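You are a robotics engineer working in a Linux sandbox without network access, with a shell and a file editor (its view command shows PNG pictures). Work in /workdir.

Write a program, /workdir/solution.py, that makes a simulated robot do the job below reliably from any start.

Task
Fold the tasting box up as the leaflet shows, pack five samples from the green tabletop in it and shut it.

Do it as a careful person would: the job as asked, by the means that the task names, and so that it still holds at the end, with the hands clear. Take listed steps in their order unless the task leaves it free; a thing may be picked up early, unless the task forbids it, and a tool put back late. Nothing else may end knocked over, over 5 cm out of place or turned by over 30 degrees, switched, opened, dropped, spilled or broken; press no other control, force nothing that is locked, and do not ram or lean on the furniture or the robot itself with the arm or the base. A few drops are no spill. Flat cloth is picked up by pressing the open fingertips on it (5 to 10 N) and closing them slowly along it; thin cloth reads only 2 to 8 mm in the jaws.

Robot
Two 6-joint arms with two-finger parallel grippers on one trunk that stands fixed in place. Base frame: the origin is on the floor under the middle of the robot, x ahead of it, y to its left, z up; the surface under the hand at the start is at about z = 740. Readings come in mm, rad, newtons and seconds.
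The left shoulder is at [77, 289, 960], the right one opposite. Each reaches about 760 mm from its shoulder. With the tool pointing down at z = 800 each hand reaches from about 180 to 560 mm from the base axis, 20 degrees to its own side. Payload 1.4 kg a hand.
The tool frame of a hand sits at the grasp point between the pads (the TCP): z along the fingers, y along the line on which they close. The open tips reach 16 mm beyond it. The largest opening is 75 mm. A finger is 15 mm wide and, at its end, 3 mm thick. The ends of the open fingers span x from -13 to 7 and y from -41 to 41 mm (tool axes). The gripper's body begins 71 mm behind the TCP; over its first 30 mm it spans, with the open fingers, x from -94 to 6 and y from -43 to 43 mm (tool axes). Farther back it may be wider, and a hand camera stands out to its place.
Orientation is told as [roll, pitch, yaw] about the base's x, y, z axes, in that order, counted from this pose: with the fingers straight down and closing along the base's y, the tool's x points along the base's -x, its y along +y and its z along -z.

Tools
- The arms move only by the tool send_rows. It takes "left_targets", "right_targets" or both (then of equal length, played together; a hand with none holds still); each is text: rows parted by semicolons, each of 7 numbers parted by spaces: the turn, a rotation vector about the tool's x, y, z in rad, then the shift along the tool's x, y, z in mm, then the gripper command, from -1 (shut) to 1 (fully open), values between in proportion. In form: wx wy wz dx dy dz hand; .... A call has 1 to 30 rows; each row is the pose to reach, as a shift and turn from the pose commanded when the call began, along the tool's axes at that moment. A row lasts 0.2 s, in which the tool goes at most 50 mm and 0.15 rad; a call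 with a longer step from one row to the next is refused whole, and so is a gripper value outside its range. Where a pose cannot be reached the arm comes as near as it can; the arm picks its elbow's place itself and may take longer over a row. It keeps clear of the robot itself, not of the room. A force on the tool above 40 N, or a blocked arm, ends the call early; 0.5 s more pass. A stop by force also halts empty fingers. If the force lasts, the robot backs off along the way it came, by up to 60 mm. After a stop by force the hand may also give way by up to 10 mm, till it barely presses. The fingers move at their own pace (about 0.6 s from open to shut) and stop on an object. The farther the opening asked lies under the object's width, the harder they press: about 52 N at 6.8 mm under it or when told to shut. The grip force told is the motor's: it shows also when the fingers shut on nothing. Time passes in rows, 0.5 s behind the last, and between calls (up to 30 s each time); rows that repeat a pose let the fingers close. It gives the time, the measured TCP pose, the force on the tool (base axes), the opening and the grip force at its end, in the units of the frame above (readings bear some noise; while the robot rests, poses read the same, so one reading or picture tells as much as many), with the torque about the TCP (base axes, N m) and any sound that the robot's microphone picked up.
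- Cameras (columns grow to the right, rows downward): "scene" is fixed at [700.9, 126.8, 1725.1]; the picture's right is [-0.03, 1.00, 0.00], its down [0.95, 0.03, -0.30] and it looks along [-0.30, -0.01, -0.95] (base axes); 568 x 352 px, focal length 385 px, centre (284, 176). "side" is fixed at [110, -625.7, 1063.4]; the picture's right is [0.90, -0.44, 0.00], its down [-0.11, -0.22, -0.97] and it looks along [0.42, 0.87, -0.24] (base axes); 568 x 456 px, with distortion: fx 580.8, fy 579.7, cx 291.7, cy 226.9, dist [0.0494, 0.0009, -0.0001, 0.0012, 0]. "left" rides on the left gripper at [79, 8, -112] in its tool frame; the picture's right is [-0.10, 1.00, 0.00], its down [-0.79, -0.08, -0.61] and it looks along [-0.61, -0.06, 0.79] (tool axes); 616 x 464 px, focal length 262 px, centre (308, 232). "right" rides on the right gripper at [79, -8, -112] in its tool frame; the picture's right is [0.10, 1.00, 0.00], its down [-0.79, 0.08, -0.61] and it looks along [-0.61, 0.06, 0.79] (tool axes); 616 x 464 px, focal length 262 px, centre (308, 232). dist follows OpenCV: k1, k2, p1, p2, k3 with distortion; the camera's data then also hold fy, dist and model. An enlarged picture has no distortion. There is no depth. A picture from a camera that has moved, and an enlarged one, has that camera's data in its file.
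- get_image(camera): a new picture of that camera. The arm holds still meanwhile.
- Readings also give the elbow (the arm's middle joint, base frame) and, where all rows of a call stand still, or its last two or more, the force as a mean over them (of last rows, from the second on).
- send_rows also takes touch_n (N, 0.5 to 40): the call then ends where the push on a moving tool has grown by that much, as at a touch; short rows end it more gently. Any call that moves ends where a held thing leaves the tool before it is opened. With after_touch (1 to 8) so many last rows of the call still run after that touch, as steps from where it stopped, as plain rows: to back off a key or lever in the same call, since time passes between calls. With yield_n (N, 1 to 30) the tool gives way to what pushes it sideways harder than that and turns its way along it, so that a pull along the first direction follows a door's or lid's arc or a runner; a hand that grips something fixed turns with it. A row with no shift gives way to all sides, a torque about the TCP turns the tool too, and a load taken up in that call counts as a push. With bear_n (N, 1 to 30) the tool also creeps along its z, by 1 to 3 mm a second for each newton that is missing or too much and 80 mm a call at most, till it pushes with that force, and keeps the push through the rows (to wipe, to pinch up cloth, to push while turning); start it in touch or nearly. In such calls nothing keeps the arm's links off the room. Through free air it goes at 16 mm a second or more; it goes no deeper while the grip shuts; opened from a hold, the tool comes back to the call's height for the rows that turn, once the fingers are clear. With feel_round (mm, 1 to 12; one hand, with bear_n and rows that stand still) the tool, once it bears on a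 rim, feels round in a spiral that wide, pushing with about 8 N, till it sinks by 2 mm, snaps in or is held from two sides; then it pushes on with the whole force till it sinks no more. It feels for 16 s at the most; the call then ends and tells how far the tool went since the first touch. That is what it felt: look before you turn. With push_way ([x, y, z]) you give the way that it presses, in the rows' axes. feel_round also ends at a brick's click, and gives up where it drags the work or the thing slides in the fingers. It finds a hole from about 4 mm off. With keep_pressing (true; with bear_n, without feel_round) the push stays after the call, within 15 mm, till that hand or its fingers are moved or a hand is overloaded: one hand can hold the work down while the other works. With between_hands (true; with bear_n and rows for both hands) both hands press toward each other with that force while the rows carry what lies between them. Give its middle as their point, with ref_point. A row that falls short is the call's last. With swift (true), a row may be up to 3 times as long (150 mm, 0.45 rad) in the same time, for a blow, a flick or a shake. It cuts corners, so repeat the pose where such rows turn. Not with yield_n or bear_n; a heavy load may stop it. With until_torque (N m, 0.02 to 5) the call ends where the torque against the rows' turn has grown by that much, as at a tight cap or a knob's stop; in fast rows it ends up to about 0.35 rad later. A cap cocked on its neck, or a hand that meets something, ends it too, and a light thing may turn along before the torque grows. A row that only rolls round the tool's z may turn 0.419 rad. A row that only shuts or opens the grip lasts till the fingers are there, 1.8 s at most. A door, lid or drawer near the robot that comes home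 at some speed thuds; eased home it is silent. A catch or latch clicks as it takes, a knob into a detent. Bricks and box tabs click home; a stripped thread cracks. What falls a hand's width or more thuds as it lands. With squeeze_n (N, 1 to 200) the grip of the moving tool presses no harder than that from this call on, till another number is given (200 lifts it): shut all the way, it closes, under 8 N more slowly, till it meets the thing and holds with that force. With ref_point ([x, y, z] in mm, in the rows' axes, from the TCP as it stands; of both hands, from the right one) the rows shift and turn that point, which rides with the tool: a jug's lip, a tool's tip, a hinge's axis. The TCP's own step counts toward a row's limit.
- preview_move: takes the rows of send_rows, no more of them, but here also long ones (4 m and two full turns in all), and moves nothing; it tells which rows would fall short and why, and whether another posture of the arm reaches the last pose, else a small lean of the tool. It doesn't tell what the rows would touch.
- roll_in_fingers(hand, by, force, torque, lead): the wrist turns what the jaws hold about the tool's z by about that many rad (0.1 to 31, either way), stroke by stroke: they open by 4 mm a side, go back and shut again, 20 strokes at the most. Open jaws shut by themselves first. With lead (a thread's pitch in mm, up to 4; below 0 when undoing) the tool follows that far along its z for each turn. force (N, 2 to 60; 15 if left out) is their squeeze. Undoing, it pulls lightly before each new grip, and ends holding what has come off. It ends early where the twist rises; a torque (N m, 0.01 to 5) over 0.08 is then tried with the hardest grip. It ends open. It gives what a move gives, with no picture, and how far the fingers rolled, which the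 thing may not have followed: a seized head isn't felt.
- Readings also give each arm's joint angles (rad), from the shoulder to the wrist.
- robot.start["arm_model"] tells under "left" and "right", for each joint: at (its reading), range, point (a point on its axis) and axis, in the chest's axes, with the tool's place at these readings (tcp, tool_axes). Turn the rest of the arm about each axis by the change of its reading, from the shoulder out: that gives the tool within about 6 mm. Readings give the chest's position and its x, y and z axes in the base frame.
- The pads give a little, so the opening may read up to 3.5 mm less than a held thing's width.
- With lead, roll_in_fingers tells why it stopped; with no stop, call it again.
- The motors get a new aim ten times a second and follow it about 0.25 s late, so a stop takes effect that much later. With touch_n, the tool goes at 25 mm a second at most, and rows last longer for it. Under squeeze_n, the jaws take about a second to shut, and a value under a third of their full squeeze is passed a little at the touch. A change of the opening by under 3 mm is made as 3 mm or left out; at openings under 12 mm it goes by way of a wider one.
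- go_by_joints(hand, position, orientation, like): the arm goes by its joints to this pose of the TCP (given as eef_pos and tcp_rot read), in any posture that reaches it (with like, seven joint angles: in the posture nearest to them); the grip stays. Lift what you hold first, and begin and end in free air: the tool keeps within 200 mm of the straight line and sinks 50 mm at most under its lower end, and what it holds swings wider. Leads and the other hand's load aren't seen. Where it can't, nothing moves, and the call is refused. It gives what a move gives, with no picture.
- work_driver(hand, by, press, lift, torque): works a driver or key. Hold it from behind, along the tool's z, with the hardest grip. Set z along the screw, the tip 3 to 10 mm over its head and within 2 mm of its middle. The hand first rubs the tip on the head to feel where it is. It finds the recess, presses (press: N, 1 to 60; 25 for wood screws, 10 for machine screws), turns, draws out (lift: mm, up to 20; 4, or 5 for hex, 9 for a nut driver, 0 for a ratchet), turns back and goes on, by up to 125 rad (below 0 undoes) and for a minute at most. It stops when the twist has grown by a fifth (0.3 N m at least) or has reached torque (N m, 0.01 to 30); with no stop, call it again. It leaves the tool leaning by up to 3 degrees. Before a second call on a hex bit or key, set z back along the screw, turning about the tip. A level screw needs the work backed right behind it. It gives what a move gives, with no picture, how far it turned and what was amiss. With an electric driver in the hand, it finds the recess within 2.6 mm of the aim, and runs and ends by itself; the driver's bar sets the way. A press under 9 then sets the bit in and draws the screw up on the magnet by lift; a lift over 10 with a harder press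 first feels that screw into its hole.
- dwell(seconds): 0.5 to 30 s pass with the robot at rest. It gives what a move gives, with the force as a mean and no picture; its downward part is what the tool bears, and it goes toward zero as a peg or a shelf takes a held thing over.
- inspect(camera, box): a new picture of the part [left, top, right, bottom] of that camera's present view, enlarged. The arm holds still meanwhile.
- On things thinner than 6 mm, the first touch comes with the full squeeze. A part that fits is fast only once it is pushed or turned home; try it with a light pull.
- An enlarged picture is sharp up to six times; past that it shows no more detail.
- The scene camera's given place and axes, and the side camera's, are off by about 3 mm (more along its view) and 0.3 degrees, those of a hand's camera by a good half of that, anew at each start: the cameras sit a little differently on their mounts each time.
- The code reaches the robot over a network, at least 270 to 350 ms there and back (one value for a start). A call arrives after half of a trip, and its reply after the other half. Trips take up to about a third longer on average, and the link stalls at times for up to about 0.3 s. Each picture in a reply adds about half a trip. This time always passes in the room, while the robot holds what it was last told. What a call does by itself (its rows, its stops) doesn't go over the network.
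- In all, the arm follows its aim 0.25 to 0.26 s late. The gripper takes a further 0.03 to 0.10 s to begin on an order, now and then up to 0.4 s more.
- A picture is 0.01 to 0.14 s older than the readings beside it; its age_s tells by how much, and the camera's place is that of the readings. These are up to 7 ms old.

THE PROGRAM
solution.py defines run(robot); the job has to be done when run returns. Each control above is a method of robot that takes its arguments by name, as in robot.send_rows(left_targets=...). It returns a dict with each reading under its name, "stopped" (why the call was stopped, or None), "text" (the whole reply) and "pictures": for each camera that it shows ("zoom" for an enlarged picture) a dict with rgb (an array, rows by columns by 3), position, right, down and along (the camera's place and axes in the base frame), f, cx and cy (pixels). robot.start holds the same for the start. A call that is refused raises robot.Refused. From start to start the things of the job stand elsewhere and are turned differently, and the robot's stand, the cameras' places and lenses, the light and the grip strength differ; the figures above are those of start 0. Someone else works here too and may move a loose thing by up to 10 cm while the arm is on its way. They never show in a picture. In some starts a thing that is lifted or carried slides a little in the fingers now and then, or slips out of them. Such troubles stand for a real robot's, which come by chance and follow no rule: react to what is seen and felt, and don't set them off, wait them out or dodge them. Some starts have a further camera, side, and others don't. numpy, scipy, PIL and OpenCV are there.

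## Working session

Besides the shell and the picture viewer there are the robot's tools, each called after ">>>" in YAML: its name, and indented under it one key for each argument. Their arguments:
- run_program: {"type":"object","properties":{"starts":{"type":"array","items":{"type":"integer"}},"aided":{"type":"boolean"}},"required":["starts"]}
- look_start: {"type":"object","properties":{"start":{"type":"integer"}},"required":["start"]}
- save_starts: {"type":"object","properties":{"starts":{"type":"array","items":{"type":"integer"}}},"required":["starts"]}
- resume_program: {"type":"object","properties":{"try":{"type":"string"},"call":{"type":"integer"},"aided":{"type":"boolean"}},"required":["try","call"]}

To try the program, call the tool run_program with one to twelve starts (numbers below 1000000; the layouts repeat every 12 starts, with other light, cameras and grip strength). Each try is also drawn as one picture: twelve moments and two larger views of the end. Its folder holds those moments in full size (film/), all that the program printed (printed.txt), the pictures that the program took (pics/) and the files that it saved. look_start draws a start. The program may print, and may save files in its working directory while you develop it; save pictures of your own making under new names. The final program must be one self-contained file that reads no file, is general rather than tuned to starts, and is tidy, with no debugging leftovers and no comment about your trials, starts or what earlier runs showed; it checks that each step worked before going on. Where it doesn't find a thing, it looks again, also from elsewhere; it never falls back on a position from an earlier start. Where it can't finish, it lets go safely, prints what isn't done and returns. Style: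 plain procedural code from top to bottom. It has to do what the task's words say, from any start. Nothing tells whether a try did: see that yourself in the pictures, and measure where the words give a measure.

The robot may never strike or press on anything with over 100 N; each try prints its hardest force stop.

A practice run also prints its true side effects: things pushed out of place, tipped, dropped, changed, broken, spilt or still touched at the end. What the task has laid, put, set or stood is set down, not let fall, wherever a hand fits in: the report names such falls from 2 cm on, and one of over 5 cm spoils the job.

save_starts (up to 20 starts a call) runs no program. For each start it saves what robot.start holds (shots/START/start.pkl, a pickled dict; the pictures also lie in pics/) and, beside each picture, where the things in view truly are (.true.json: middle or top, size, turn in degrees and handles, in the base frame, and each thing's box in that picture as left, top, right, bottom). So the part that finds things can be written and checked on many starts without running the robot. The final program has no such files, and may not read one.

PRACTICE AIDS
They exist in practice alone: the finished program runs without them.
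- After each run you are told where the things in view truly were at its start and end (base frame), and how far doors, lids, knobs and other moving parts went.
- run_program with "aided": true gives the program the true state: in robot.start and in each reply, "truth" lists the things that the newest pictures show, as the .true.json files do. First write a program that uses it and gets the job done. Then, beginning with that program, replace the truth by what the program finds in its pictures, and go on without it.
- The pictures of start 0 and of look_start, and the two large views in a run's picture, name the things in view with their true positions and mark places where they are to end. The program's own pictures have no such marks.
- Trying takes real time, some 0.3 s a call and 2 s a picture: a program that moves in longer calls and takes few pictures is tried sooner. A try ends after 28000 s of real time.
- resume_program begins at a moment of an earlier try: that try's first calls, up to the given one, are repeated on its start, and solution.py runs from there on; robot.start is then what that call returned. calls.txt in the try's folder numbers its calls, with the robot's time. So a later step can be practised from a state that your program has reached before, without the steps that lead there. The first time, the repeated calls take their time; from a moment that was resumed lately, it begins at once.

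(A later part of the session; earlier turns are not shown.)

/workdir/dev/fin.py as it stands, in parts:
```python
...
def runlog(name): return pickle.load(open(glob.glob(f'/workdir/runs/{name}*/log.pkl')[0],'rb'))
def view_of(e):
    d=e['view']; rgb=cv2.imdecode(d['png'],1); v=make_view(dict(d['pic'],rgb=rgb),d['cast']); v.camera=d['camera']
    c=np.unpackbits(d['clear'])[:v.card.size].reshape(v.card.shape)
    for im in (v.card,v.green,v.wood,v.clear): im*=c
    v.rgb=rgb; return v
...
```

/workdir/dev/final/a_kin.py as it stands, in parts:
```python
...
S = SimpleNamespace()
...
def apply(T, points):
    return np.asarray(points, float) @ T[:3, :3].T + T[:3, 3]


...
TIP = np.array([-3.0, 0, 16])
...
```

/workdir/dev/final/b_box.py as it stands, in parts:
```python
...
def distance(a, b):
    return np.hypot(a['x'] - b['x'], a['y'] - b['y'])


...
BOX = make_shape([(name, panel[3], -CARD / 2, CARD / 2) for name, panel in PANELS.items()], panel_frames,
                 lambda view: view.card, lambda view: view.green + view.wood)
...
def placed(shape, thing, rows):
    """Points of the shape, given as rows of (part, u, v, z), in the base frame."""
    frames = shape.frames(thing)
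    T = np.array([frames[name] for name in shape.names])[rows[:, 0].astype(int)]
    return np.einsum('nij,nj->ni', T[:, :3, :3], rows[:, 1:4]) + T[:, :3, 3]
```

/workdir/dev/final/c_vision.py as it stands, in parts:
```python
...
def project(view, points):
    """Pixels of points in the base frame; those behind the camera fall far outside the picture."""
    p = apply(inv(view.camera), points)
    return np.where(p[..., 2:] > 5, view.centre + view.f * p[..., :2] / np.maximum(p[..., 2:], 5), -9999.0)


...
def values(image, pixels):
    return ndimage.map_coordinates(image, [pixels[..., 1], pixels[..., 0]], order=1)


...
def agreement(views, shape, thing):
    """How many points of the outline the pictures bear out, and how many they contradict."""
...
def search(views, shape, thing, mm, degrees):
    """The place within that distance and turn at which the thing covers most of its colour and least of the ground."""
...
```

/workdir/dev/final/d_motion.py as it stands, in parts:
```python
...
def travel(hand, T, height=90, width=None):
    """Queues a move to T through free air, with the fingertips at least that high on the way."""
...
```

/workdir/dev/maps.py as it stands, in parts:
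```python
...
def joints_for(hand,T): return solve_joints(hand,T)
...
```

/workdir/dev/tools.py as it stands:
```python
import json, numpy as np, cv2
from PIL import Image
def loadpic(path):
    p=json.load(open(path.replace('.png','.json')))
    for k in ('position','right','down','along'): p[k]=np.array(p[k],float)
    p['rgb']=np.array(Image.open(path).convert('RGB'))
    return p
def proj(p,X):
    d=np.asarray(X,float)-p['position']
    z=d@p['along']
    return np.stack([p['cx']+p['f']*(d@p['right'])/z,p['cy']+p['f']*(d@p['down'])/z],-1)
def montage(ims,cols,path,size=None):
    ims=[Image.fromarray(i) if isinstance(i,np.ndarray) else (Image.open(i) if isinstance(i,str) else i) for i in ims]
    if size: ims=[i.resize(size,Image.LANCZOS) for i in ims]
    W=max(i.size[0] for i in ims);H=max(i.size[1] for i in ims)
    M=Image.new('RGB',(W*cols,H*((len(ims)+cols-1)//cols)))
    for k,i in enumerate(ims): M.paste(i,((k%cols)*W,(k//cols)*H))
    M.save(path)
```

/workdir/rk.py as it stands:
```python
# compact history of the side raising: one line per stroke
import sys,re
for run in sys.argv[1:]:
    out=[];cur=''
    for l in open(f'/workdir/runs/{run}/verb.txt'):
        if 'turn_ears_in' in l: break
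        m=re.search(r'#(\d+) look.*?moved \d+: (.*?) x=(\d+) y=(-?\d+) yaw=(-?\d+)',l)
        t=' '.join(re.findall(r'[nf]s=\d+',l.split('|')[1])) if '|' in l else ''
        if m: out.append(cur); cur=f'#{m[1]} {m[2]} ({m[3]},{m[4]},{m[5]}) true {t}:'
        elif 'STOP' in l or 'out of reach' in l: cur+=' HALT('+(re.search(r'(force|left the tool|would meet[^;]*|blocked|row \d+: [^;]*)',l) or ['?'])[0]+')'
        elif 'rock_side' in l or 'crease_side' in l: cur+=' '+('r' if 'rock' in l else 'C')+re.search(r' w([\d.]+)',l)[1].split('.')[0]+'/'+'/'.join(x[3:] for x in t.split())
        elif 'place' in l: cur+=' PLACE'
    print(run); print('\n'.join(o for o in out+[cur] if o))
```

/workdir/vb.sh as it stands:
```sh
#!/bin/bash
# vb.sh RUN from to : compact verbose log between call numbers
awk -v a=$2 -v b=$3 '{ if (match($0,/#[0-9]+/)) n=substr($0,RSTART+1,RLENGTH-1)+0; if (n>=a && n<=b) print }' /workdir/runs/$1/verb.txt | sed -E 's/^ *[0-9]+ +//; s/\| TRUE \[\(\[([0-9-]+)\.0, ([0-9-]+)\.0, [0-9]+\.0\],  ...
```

```bash
cd /workdir; W=250 ./vb.sh 061_start18 236 300 | grep -v settle | cut -c1-215 | head -50; python3 rk.py 061_start18 | tail -8 | cut -c1-200
```

```text
#236 turn_ear l[70 -40 30] e[0 1 3] F[4 -2 -1] w2.1 N53 |404,207,-1 ffe=139 fs=91 nfe=82 fbe=84 ns=74
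#238 work_on_ears l[60 -81 77] e[5 -4 -1] F[0 1 -2] w30 N0 r[-75 -169 5] e[2 2 2] F[2 0 4] w0 N40 |405,208,-1 ffe=78 nfe=82 fs=75 fbe=84 ns=74 nbe=87
#239 work_on_ears r[-1 -231 109] e[-1 -1 -1] F[-8 -2 0] w74.9 N0 |405,208,-1 ffe=78 fs=75 nfe=82 fbe=84 ns=74 nbe=87
#241 look l moved 4: ns=75 nfe=80 nbe=79 fs=78 ffe=79 fbe=83 x=399 y=212 yaw=-2 |405,208,-1 ffe=78 fs=75 nfe=82 fbe=84 ns=74 nbe=87
==== #241 fold_front
#242 take_side l[-103 41 69] e[0 -1 -1] F[6 -1 -1] w50.2 N0 |405,208,-1 nbe=87 ns=74 nfe=82 fbe=84
#244 look l moved 0: ns=76 nfe=82 nbe=78 fs=77 ffe=77 fbe=83 x=399 y=212 yaw=-2 |405,208,-1 nbe=87 ns=74 nfe=82 fbe=84
#245 pinch l[-98 41 21] e[-1 -1 6] F[-7 -1 10] w2.1 N53 |402,207,-2 nbe=87 ns=91 nfe=82 fbe=84
#248 raise_front l[-87 43 19] e[10 1 4] F[-1 -1 22] w2.1 N53 r[35 -199 99] e[0 0 -3] F[8 4 -2] w74.9 N0 |417,211,1 nbe=87 ns=88 iw=1 wt=1 nfe=84 fw=39 ffe=78
#250 look r moved 13: front=40 top=1 inner=1 ns=87 nfe=82 nbe=78 fs=74 ffe=78 fbe=84 x=411 y=216 yaw=1 |417,211,1 nbe=87 ns=88 iw=1 wt=1 nfe=84 fw=39 ffe=78
#251 roll_front l[-102 43 20] e[5 1 5] F[0 5 21] w2.1 N53 r[36 -197 61] e[1 0 -1] F[-1 0 2] w16.1 N0 |411,102,-2 nbe=87 ns=89 iw=1 wt=1 fw=38 nfe=85 ffe=77
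#253 look r moved 7: front=39 top=-1 inner=1 ns=91 nfe=82 nbe=78 fs=74 ffe=79 fbe=82 x=405 y=108 yaw=-2 |411,102,-2 nbe=87 ns=89 iw=1 wt=1 fw=38 nfe=85 ffe=77
#255 roll_front r[37 -71 47] e[2 -1 6] F[-7 -5 11] w60 N0 |411,102,-2 wt=85 nbe=87 iw=13 fw=91 ns=89 ffe=115 nfe=91 fs=92
#256 roll_front r[36 -73 46] e[1 -3 5] F[-2 -2 16] w60 N1 |411,102,-2 wt=85 nbe=87 iw=13 fw=90 ns=89 ffe=114 nfe=91 fs=92
#257 roll_front r[34 -74 44] e[-1 -4 4] F[0 -2 21] w60 N0 |411,102,-2 wt=85 nbe=87 iw=13 fw=90 ns=89 ffe=114 nfe=91 fs=92
#258 roll_front r[33 -75 42] e[-2 -5 2] F[-3 -4 25] w60 N1 |411,102,-2 wt=85 nbe=87 iw=14 fw=90 ns=89 ffe=114 nfe=91 fs=92
#259 let_go r[28 -73 107] e[3 0 -3] F[0 0 -4] w75 N0 |411,102,-2 nbe=87 ns=89 iw=1 wt=49 fw=51 ffe=78 nfe=87 fs=75
#260 let_go l[-97 56 110] e[6 -2 0] F[0 0 -2] w24.1 N0 |413,103,-2 iw=1 wt=49 nbe=87 fw=51 ffe=78 ns=74 nfe=82 fs=75
#261 look moved 2: front=45 top=57 inner=3 ns=91 nfe=82 nbe=78 fs=77 ffe=79 fbe=82 x=407 y=108 yaw=-2 |413,103,-2 iw=1 wt=49 nbe=87 fw=51 ffe=78 ns=74 nfe=82 fs=75
#262 take_side l[-104 42 68] e[-1 0 -2] F[0 1 2] w50.2 N0 |413,103,-2 iw=1 nbe=87 ns=74 wt=49 fw=51 ffe=78 nfe=82 fs=75
#264 look l moved 0: front=45 top=57 inner=3 ns=76 nfe=82 nbe=78 fs=77 ffe=78 fbe=82 x=407 y=108 yaw=-2 |413,103,-2 iw=1 nbe=87 ns=74 wt=49 fw=51 ffe=78 nfe=82 fs=75
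#265 pinch l[-99 41 18] e[-3 -1 3] F[-6 0 6] w2.1 N54 |409,102,-2 nbe=87 ns=91 iw=1 wt=48 ffe=77 fw=50 nfe=88 fs=75
#266 roll_front l[-97 45 16] e[0 3 1] F[-1 3 20] w2.1 N53 r[38 -200 62] e[2 -3 1] F[0 0 3] w16 N0 |412,94,-2 nbe=87 ns=90 wt=48 iw=1 nfe=87 fw=50 ffe=77
#268 look r moved 1: front=50 top=54 ns=86 nfe=82 nbe=78 fs=77 ffe=78 fbe=83 x=407 y=99 yaw=-2 |412,94,-2 nbe=87 ns=90 wt=48 iw=1 nfe=87 fw=50 ffe=77
#270 roll_front r[34 -61 45] e[-1 9 5] F[-7 -5 10] w60.2 N2 |412,93,-2 wt=89 iw=10 nbe=87 fw=87 ns=90 ffe=116 fs=92 nfe=89
#271 roll_front r[33 -62 44] e[-2 8 3] F[-2 0 15] w60.2 N1 |412,93,-2 wt=89 iw=11 nbe=87 fw=86 ns=90 ffe=116 fs=92 nfe=89
#272 roll_front r[32 -61 43] e[-3 9 2] F[-3 -2 20] w60.2 N2 |412,93,-2 wt=88 iw=12 nbe=87 fw=86 ns=90 ffe=116 fs=92 nfe=89
#273 roll_front r[31 -64 40] e[-4 6 0] F[-3 -3 23] w60.2 N2 |412,93,-2 wt=87 iw=14 nbe=87 fw=86 ns=90 ffe=115 fs=92 nfe=89
#274 let_go r[27 -71 107] e[2 1 -3] F[0 -2 -3] w75 N0 |412,93,-2 nbe=87 ns=90 wt=51 fw=51 ffe=78 nfe=88 fs=75
#275 let_go l[-91 58 110] e[6 -2 0] F[0 0 -3] w24.1 N0 |420,96,-3 wt=51 nbe=87 fw=51 ffe=77 ns=74 nfe=82 fs=75
#276 look moved 8: front=44 top=60 inner=6 ns=86 nfe=82 nbe=78 fs=77 ffe=78 fbe=84 x=414 y=102 yaw=-3 |420,96,-3 wt=51 nbe=87 fw=51 ffe=77 ns=74 nfe=82 fs=75
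#277 take_side l[-104 42 69] e[-1 0 -1] F[1 2 3] w50.2 N0 |420,96,-3 nbe=87 ns=74 wt=51 fw=51 ffe=77 nfe=82 fs=75
#279 look l moved 0: front=43 top=60 inner=6 ns=75 nfe=82 nbe=78 fs=77 ffe=78 fbe=84 x=414 y=102 yaw=-3 |420,96,-3 nbe=87 ns=74 wt=51 fw=51 ffe=77 nfe=82 fs=75
#280 pinch l[-101 41 17] e[-4 -1 2] F[-6 0 5] w2.1 N53 |414,95,-3 nbe=87 ns=91 wt=51 fw=50 ffe=77 nfe=88 fs=75
#281 roll_front l[-101 42 16] e[-5 0 1] F[-4 -2 18] w2.1 N53 r[37 -198 61] e[1 -1 -1] F[1 0 3] w15.6 N0 |414,95,-3 nbe=87 ns=91 wt=51 nfe=88 fw=50 ffe=77
#283 look r moved 5: front=51 top=54 ns=91 nfe=83 nbe=78 fs=77 ffe=78 fbe=83 x=409 y=100 yaw=-3 |414,95,-3 nbe=87 ns=91 wt=51 nfe=88 fw=50 ffe=77
#285 roll_front r[34 -61 45] e[-2 9 5] F[-6 -5 10] w59.9 N2 |414,95,-3 iw=10 wt=91 nbe=87 fw=85 ns=91 ffe=116 fs=92 nfe=90
#286 roll_front r[33 -62 44] e[-2 8 3] F[-5 -3 15] w59.9 N2 |414,95,-3 iw=11 wt=90 nbe=87 fw=85 ns=91 ffe=116 fs=92 nfe=90
#287 roll_front r[33 -63 43] e[-2 7 2] F[-2 -1 20] w59.9 N1 |414,95,-3 iw=13 wt=89 nbe=87 fw=85 ns=91 ffe=115 fs=92 nfe=89
#288 roll_front r[32 -64 40] e[-4 6 0] F[-2 0 23] w59.9 N1 |414,95,-3 iw=14 wt=88 nbe=87 fw=85 ns=91 ffe=115 fs=92 nfe=90
#289 let_go r[27 -72 107] e[2 0 -3] F[0 -2 -3] w74.9 N0 |414,95,-3 nbe=87 ns=92 iw=2 wt=52 fw=52 ffe=78 nfe=88 fs=75
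#290 let_go l[-85 61 110] e[6 -1 0] F[-1 -1 -2] w24.1 N0 |423,98,-4 iw=2 wt=52 nbe=87 fw=51 ffe=77 ns=74 nfe=82 fs=75
#291 look moved 10: front=46 top=60 inner=5 ns=91 nfe=83 nbe=78 fs=77 ffe=78 fbe=83 x=418 y=104 yaw=-4 |423,98,-4 iw=2 wt=52 nbe=87 fw=51 ffe=77 ns=74 nfe=82 fs=75
#292 take_side l[-104 40 69] e[-2 -2 -1] F[1 1 3] w50.2 N0 |423,98,-4 iw=2 nbe=87 ns=74 wt=52 fw=51 ffe=77 nfe=82 fs=75
#294 look l moved 1: front=45 top=59 inner=5 ns=76 nfe=83 nbe=78 fs=76 ffe=78 fbe=83 x=417 y=104 yaw=-4 |423,98,-4 iw=2 nbe=87 ns=74 wt=52 fw=51 ffe=77 nfe=82 fs=75
#295 pinch l[-99 40 18] e[-3 -2 3] F[-6 1 5] w2.1 N54 |419,97,-4 nbe=87 ns=90 iw=2 wt=52 fw=50 ffe=77 nfe=88 fs=74
#296 roll_front l[-100 41 17] e[-4 -1 2] F[-4 -1 18] w2.1 N53 r[38 -199 62] e[2 -2 0] F[0 0 3] w15.8 N0 |419,97,-4 nbe=87 ns=91 wt=52 iw=2 nfe=88 fw=50 ffe=77
#298 look r moved 4: front=49 top=56 inner=2 ns=77 nfe=83 nbe=78 fs=77 ffe=78 fbe=86 x=413 y=103 yaw=-4 |419,97,-4 nbe=87 ns=91 wt=52 iw=2 nfe=88 fw=50 ffe=77
#300 roll_front r[34 -61 45] e[-1 9 5] F[-6 -6 11] w60 N2 |419,97,-4 iw=10 wt=91 nbe=87 fw=84 ns=91 ffe=115 fs=92 nfe=89
#145 ns=73 fs=7 (399,208,-1) true fs=8 ns=73: r74/8 r67/8/73 r60/23/73 r29/7/73
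#152 ns=73 fs=6 (381,208,-1) true fs=7: r75/7 r67/8/73 r58/17/73 r47/23/73 r46/33/73 r29/13/73
#161 ns=73 fs=12 (372,208,-2) true fs=13 ns=73: r74/13/73 r67/14/73 r54/28/73 r46/35/73 r46/45/73 r45/54/73
#170 ns=74 fs=22 (365,208,-2) true fs=22 ns=73: r74/22/73 r66/22/73 r55/39/73 r44/47/73 r43/57/73 r37/70/73
#179 ns=75 fs=31 (360,207,-2) true fs=30 ns=72: r74/30/72 r53/51/72 r24/95/72
#185 ns=75 fs=49 (358,206,-3) true fs=48 ns=72: C74/47/72 C27/116/72
#191 ns=74 fs=68 (350,206,-3) true fs=67 ns=72: C74/67/72 C30/126/72
#197 ns=74 fs=75 (345,206,-4) true fs=74 ns=72:
```

```bash
cd /workdir; cat > st.py <<'EOF'
import sys,re,glob
for run in sys.argv[1:]:
    for f in sorted(glob.glob('runs/%s*/verb.txt'%run)):
        L=open(f).read().split('\n'); d={}; out=[]; seen=False
        for l in L:
            if '| TRUE' in l:
                now=dict((k,int(v)) for k,v in re.findall(r'(\w+)=(-?\d+)',l.split('| TRUE')[1])); d.update(now)
                if ' crease_side ' in l and max(now.get('fs',0),now.get('ns',0))>100: out.append('%s%d(w%s,u%s)'%('f' if now.get('fs',0)>100 else 'n',max(now.get('fs',0),now.get('ns',0)),re.search(r' w([\d.]+)',l).group(1),re.search(r'l\[ *(-?\d+)',l).group(1)))
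                if ' roll_front ' in l and now.get('iw',0)>5 and seen<5: out.append('iw%d/e%s'%(now['iw'],now.get('ffe'))); seen+=1
            if '====' in l and 'fold_front' in l: out.append('| fs=%s ffe=%s ns=%s |'%(d.get('fs'),d.get('ffe'),d.get('ns')))
        print(f.split('/')[1],*out)
EOF
python3 st.py 055 056 061
```

```text
055_start3 f115(w27.0,u67) f130(w29.9,u64) n117(w22.7,u-78) n127(w27.4,u-72) | fs=77 ffe=78 ns=75 |
055_start5 f117(w26.7,u71) f135(w30.3,u67) n121(w27.0,u-70) n135(w29.7,u-67)
055_start7 f117(w24.9,u71) f136(w30.2,u65) n126(w24.6,u-73) | fs=81 ffe=78 ns=74 | iw110/e90
055_start8 f135(w30.4,u63)
056_start15
056_start17 f133(w30.3,u66) n118(w23.1,u-75) n135(w29.6,u-69) | fs=79 ffe=78 ns=80 | iw19/e93 iw110/e90
056_start19 f121(w27.6,u69) f135(w30.4,u66) n121(w24.8,u-73) | fs=81 ffe=78 ns=71 | iw31/e92 iw110/e90
056_start20 f117(w26.9,u69) f136(w30.7,u65) n118(w24.4,u-74) n134(w27.9,u-70) | fs=81 ffe=78 ns=80 | iw21/e91 iw107/e90
061_start13 n121(w23.8,u-74) n135(w30.5,u-67) f118(w27.2,u70) f135(w30.4,u67) | fs=80 ffe=78 ns=80 | iw24/e92 iw109/e90
061_start14 f123(w26.3,u72) f135(w30.9,u66) n117(w24.2,u-74) n134(w28.7,u-69) | fs=81 ffe=78 ns=80 | iw24/e93 iw109/e90
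061_start15 f116(w26.9,u71) f135(w30.6,u64) n119(w28.3,u-71) n134(w28.1,u-70) | fs=81 ffe=78 ns=80 | iw30/e93 iw110/e90
061_start16 f118(w27.0,u72) f135(w30.5,u68) n123(w25.2,u-72) | fs=81 ffe=78 ns=72 | iw25/e93 iw109/e90
061_start18 n117(w27.6,u-71) n126(w27.9,u-70) f116(w27.0,u68) f126(w30.4,u64) | fs=75 ffe=78 ns=74 | iw13/e115 iw13/e114 iw13/e114 iw14/e114 iw10/e116
061_start21 n118(w23.8,u-76) n134(w29.6,u-69) f117(w26.9,u70) f136(w30.6,u64) | fs=81 ffe=78 ns=80 | iw20/e92 iw110/e90
061_start22 f116(w28.2,u67) f135(w30.6,u64) n114(w22.2,u-79) n130(w28.5,u-71) | fs=80 ffe=78 ns=77 | iw26/e91 iw110/e90
061_start23 f118(w27.4,u71) f135(w30.4,u66) n129(w29.3,u-69) | fs=80 ffe=78 ns=76 | iw28/e91 iw110/e90
061_start24 f116(w28.2,u69) f135(w30.3,u65) n117(w22.3,u-79) n135(w29.6,u-70) | fs=80 ffe=78 ns=80 | iw24/e92 iw110/e90
```

```bash
cd /workdir; python3 - <<'EOF'
import re,glob
for f in sorted(glob.glob('runs/06[01]*/verb.txt')+glob.glob('runs/056*/verb.txt')):
    L=open(f).read().split('\n'); out=[]; pend=None; N=[]
    for l in L:
        if ' crease_side ' in l and '| TRUE' in l:
            now=dict((k,int(v)) for k,v in re.findall(r'(\w+)=(-?\d+)',l.split('| TRUE')[1]))
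            for k in ('fs','ns'):
                if now.get(k,0)>100: pend=k; N=re.search(r'F(\[.*?\]) w[\d.]+ N(\d+)',l).groups(); top=now[k]
        if pend and ' look ' in l:
            est=dict((k,int(v)) for k,v in re.findall(r'(\w+)=(-?\d+)',l.split('| TRUE')[0])); now=dict((k,int(v)) for k,v in re.findall(r'(\w+)=(-?\d+)',l.split('| TRUE')[1]))
            if top>122: out.append('%s %d N%s Fz%s est%d/%s;'%(pend,top,N[1],N[0].strip('[]').split()[2],est[pend],now.get(pend)))
            pend=None
    if out: print(f.split('/')[1][-7:],*out)
EOF
```

```text
start17 fs 133 N3 Fz12 est80/79; ns 135 N2 Fz17 est81/80;
start19 fs 135 N3 Fz12 est79/80;
start20 fs 136 N4 Fz12 est81/80; ns 134 N3 Fz17 est81/80;
start13 ns 135 N3 Fz17 est81/80; fs 135 N4 Fz12 est80/80;
start14 fs 123 N3 Fz11 est72/71; fs 135 N3 Fz12 est79/80; ns 134 N2 Fz15 est82/80;
start15 fs 135 N4 Fz11 est80/80; ns 134 N2 Fz16 est80/79;
start16 fs 135 N3 Fz12 est80/80; ns 123 N3 Fz17 est74/72;
start18 ns 126 N3 Fz16 est76/74; fs 126 N2 Fz11 est75/74;
start21 ns 134 N3 Fz16 est82/80; fs 136 N4 Fz11 est80/81;
start22 fs 135 N3 Fz11 est82/80; ns 130 N2 Fz17 est78/77;
start23 fs 135 N3 Fz12 est79/80; ns 129 N2 Fz16 est78/76;
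start24 fs 135 N3 Fz11 est80/80; ns 135 N2 Fz16 est81/80;
```

```bash
cd /workdir; cat > /tmp/q.py <<'EOF'
exec(open('dev/fin.py').read())
D=runlog('061_start16'); lg=D['log']; st=[c for c in D['snap'] if c['tag']=='pack_samples'][0]['state']; vars(S).update(st)
for e in lg:
    if e['n'] in (365,366,367):
        r=e['r']; print(e['n'],r['t'],r['right_eef_pos'],r['right_tcp_rot'],r['right_gripper_width'],r['right_wrist_force'],r.get('heard'),[(x['centre'],x['yaw'],x.get('tilt')) for x in r['truth'] if x['name']=='sample'][-1], e['arm']['right'][1][:3,3])
e=[e for e in lg if e['n']==365][0]; a=S.arm[R]; a.command,a.aim,a.slip,a.push=e['arm']['right']; a.rows=[]; a.lost=False; S.reply=e['r']; a.joints=joints_for(R,a.aim)[0]
goal=[e for e in lg if e['n']==366][0]['arm']['right'][1]
travel(R,goal,78)
for k,(T,w) in enumerate(a.rows): print(k+1,apply(T,TIP).round(), end='; ')
F=S.fixtures; print(); print(F[(F[:,0]>500)&(F[:,1]>-200)&(F[:,1]<0)].min(0))
EOF
python3 /tmp/q.py
```

```text
365 990.4 [537.0, -318.2, 761.2] [-0.009, -0.436, 1.266] 24.5 [1.3, 0.1, 2.9] None ([539.0, -306.0, 751.0], -109.0, 0) [ 534.66 -317.31  761.71]
366 994.3 [473.2, -51.5, 834.1] [0.068, -0.433, 1.459] 0.0 [-0.2, 0.6, 0.5] None ([566.0, -134.0, 780.0], 42.0, 83) [360.38  81.22 831.65]
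367 997.0 [478.5, -68.0, 876.5] [0.05, -0.44, 1.457] 22.0 [-0.5, 0.6, -3.1] None ([566.0, -134.0, 780.0], 42.0, 83) [472.09 -71.4  872.1 ]
1 [ 542. -312.  764.]; 2 [ 549. -313.  790.]; 3 [ 548. -313.  813.]; 4 [ 548. -312.  837.]; 5 [ 549. -265.  834.]; 6 [ 542. -224.  831.]; 7 [ 533. -184.  830.]; 8 [ 522. -143.  830.]; 9 [ 508. -104.  830.]; 10 [491. -66. 831.]; 11 [470. -29. 831.]; 12 [446.   6. 832.]; 13 [419.  39. 832.]; 14 [390.  70. 833.]; 15 [358.  98. 833.]; 
[ 568. -176.]
```

```bash
cd /workdir
cat > /tmp/q.py <<'EOF'
exec(open('dev/fin.py').read())
rng=np.random.default_rng(0)
for run in sys.argv[1:]:
    D=runlog(run); lg=D['log']; c=[c for c in D['snap'] if c['tag']=='pack_samples'][0]; vars(S).update(c['state'])
    out=[]
    for i,e in enumerate(lg[:-1]):
        if e['n']>c['n'] and 'view' in e and e['view']['cam']=='right' and 'view' in lg[i+1] and lg[i+1]['view']['cam']=='scene' and 17<e['r'].get('right_gripper_width',lg[i-1]['r'].get('right_gripper_width',0))<31:
            views=[view_of(e),view_of(lg[i+1])]; box=dict(S.box)
            s='%s%s'%(agreement(views[:1],BOX,box),agreement(views[1:],BOX,box))
            for d in (15,35):
                m=[]
                for a in (0,90,180,270):
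                    g,b=agreement(views[1:],BOX,{**box,'x':box['x']+d*np.cos(np.radians(a)),'y':box['y']+d*np.sin(np.radians(a))}); m.append('%d/%d'%(g,b))
                s+=' | '+' '.join(m)
            out.append(s)
    print(run); print('\n'.join(out[::2][:3]))
EOF
python3 /tmp/q.py 061_start13 061_start14 061_start15 061_start21 061_start23
```

```text
061_start13
(50, 12)(53, 47) | 44/97 53/80 39/130 9/114 | 37/100 13/114 33/138 4/122
(27, 40)(35, 47) | 28/93 41/70 27/131 10/102 | 21/99 8/117 21/113 4/99
(53, 5)(31, 46) | 15/95 29/70 23/113 9/91 | 14/94 9/102 10/123 4/95
061_start14
(63, 3)(90, 33) | 32/119 86/81 35/184 22/81 | 24/96 71/99 33/195 14/78
(21, 43)(71, 39) | 28/117 77/72 28/168 21/65 | 24/91 73/79 24/173 17/73
(43, 12)(88, 37) | 39/119 75/83 37/166 26/84 | 39/96 61/84 24/189 23/94
061_start15
(38, 9)(166, 11) | 29/154 113/84 29/146 79/50 | 26/128 65/100 25/184 43/68
(72, 8)(150, 16) | 51/140 96/90 42/133 80/60 | 48/132 44/102 24/129 51/78
(7, 43)(79, 120) | 34/186 115/114 49/160 33/151 | 28/180 62/164 29/144 9/175
061_start21
(3, 26)(104, 11) | 36/108 34/76 38/126 27/64 | 25/109 21/100 40/143 10/70
(23, 33)(107, 21) | 32/126 36/91 31/127 29/67 | 29/113 19/105 27/158 25/69
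(44, 15)(144, 21) | 45/146 62/94 45/128 53/81 | 48/126 36/107 37/160 43/88
061_start23
(35, 17)(177, 49) | 33/156 145/99 17/157 84/115 | 28/141 108/111 6/145 51/128
(6, 58)(178, 46) | 52/150 125/105 32/156 63/137 | 45/132 89/116 19/159 35/142
(4, 37)(188, 49) | 73/147 123/109 45/148 62/158 | 62/131 88/121 29/158 34/165
```

```bash
cd /workdir; cat dev/final/b_box.py | sed -n 38,96p; cat > /tmp/q.py <<'EOF'
exec(open('dev/fin.py').read())
def bare(view,box):
    p=project(view,placed(BOX,box,BOX.inside)); return values(BOX.is_ground(view),p).sum()/max(1,values(view.clear,p).sum())
for run in sys.argv[1:]:
    D=runlog(run); lg=D['log']; c=[c for c in D['snap'] if c['tag']=='pack_samples'][0]; vars(S).update(c['state'])
    out=[]
    for i,e in enumerate(lg[:-1]):
        if e['n']>c['n'] and 'view' in e and e['view']['cam']=='right' and 'view' in lg[i+1] and lg[i+1]['view']['cam']=='scene' and 17<e['r'].get('right_gripper_width',lg[i-1]['r'].get('right_gripper_width',0))<31:
            v=view_of(lg[i+1]); box=dict(S.box)
            s='%.0f'%(100*bare(v,box))
            for d in (15,35,60):
                s+=' | '+' '.join('%.0f'%(100*bare(v,{**box,'x':box['x']+d*np.cos(np.radians(a)),'y':box['y']+d*np.sin(np.radians(a))})) for a in (0,90,180,270))
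            out.append(s+' search %.0f'%distance(search([v],BOX,box,120,12),box))
    print(run); print('\n'.join(out[::2][:3]))
EOF
python3 /tmp/q.py 061_start13 061_start14 061_start15 061_start21 061_start23
```

```text
CREASES = list(PANELS)[1:]
PLACE = ('x', 'y', 'yaw')
FRONT_SHAPES = [dict(zip(('front', 'top', 'inner'), angles)) for angles in (
    (0, 0, 0), (14, 0, 0), (27, 0, 0), (40, 0, 0), (41, 28, 0), (41, 54, 0), (52, 50, 61), (90, 74, 105))]


def frame_of(thing):
    """The frame of a box or sample: a dict of x, y, yaw, and perhaps z, tilt, roll and a tip about the front edge."""
    turn = rot(Z, np.radians(thing['yaw'])) @ rot(X, np.radians(thing.get('tilt', 0)))
    turn = turn @ rot(Y, np.radians(thing.get('roll', 0)))
    return pose(turn, (thing['x'], thing['y'], TABLE + thing.get('z', 0))) @ turn_about(-78 * Y, X, thing.get('tip', 0))


def distance(a, b):
    return np.hypot(a['x'] - b['x'], a['y'] - b['y'])


def panel_frames(box):
    """Each panel's frame; the box's dict also holds the creases' angles under the panels' names."""
    frames = {'floor': frame_of(box) @ shift(0, 0, CARD / 2)}
    for name, (parent, point, axis, _) in PANELS.items():
        if parent:
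            frames[name] = frames[parent] @ turn_about(point, axis, box.get(name, 0))
    return frames


def make_shape(plates, frames, is_thing, is_ground):
    """A thing made of plates (part, outline, lowest z, highest z), with points on their edges and inside them."""
    layers, rim, inside = [], [], []
    names = list(dict.fromkeys(plate[0] for plate in plates))
    for name, outline, low, high in plates:
        part, outline = names.index(name), np.array(outline, float)
        following = np.roll(outline, -1, 0)
        edges = [(np.r_[a, z], np.r_[b, z]) for z in (low, high) for a, b in zip(outline, following)]
        layers += [(part, np.c_[outline, [z] * len(outline)]) for z in np.linspace(low, high, 2 + int(high - low) // 2)]
        for a, b in edges:
            length = np.linalg.norm(b - a)
            count = int(length / 5)
            rim += [np.r_[part, a + (b - a) * (k + 0.5) / count, (b - a) / length] for k in range(count)]
        pitch = max(6.0, np.ptp(outline, axis=0).min() / 5)
        grid = [np.arange(a + pitch / 2, b, pitch) for a, b in zip(outline.min(0), outline.max(0))]
        inside += [(part, u, v, (low + high) / 2) for u in grid[0] for v in grid[1]
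                   if cv2.pointPolygonTest(outline.astype(np.float32), (u, v), False) > 0]
    return SimpleNamespace(names=names, frames=frames, layers=layers, rim=np.array(rim), inside=np.array(inside),
                           is_thing=is_thing, is_ground=is_ground)


BOX = make_shape([(name, panel[3], -CARD / 2, CARD / 2) for name, panel in PANELS.items()], panel_frames,
                 lambda view: view.card, lambda view: view.green + view.wood)
SAMPLE = make_shape([('body', mirrored([(11.5, -19), (11.5, 41)]), 1, 21), ('body', mirrored([(6, -42), (6, -19)]), 6, 16)],
                    lambda sample: {'body': frame_of(sample)}, lambda view: view.clear - view.green,
                    lambda view: view.green)


def placed(shape, thing, rows):
    """Points of the shape, given as rows of (part, u, v, z), in the base frame."""
    frames = shape.frames(thing)
    T = np.array([frames[name] for name in shape.names])[rows[:, 0].astype(int)]
    return np.einsum('nij,nj->ni', T[:, :3, :3], rows[:, 1:4]) + T[:, :3, 3]
061_start13
2 | 11 10 12 34 | 16 18 28 36 | 16 23 28 37 search 11
2 | 12 11 17 29 | 18 20 33 33 | 20 25 33 34 search 11
3 | 13 12 18 22 | 22 23 38 25 | 34 28 40 24 search 11
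061_start14
3 | 16 14 25 11 | 10 19 41 11 | 7 24 50 12 search 2
4 | 20 17 31 6 | 15 24 50 9 | 12 27 58 28 search 51
3 | 21 18 30 18 | 16 26 48 25 | 12 28 60 34 search 150
061_start15
4 | 20 18 25 10 | 31 26 37 15 | 44 28 46 17 search 7
5 | 20 21 24 19 | 34 30 38 24 | 52 30 48 29 search 7
29 | 44 25 26 54 | 52 37 26 61 | 57 41 45 68 search 27
061_start21
2 | 15 16 15 14 | 21 21 33 13 | 31 24 33 19 search 7
2 | 20 19 23 12 | 30 24 44 18 | 42 26 40 30 search 7
2 | 24 17 18 26 | 39 23 40 33 | 49 28 41 41 search 5
061_start23
3 | 24 16 24 22 | 37 24 39 30 | 44 28 42 32 search 0
4 | 24 15 19 33 | 35 22 28 41 | 37 30 33 41 search 0
4 | 21 14 16 41 | 31 20 22 48 | 33 29 29 51 search 0
```

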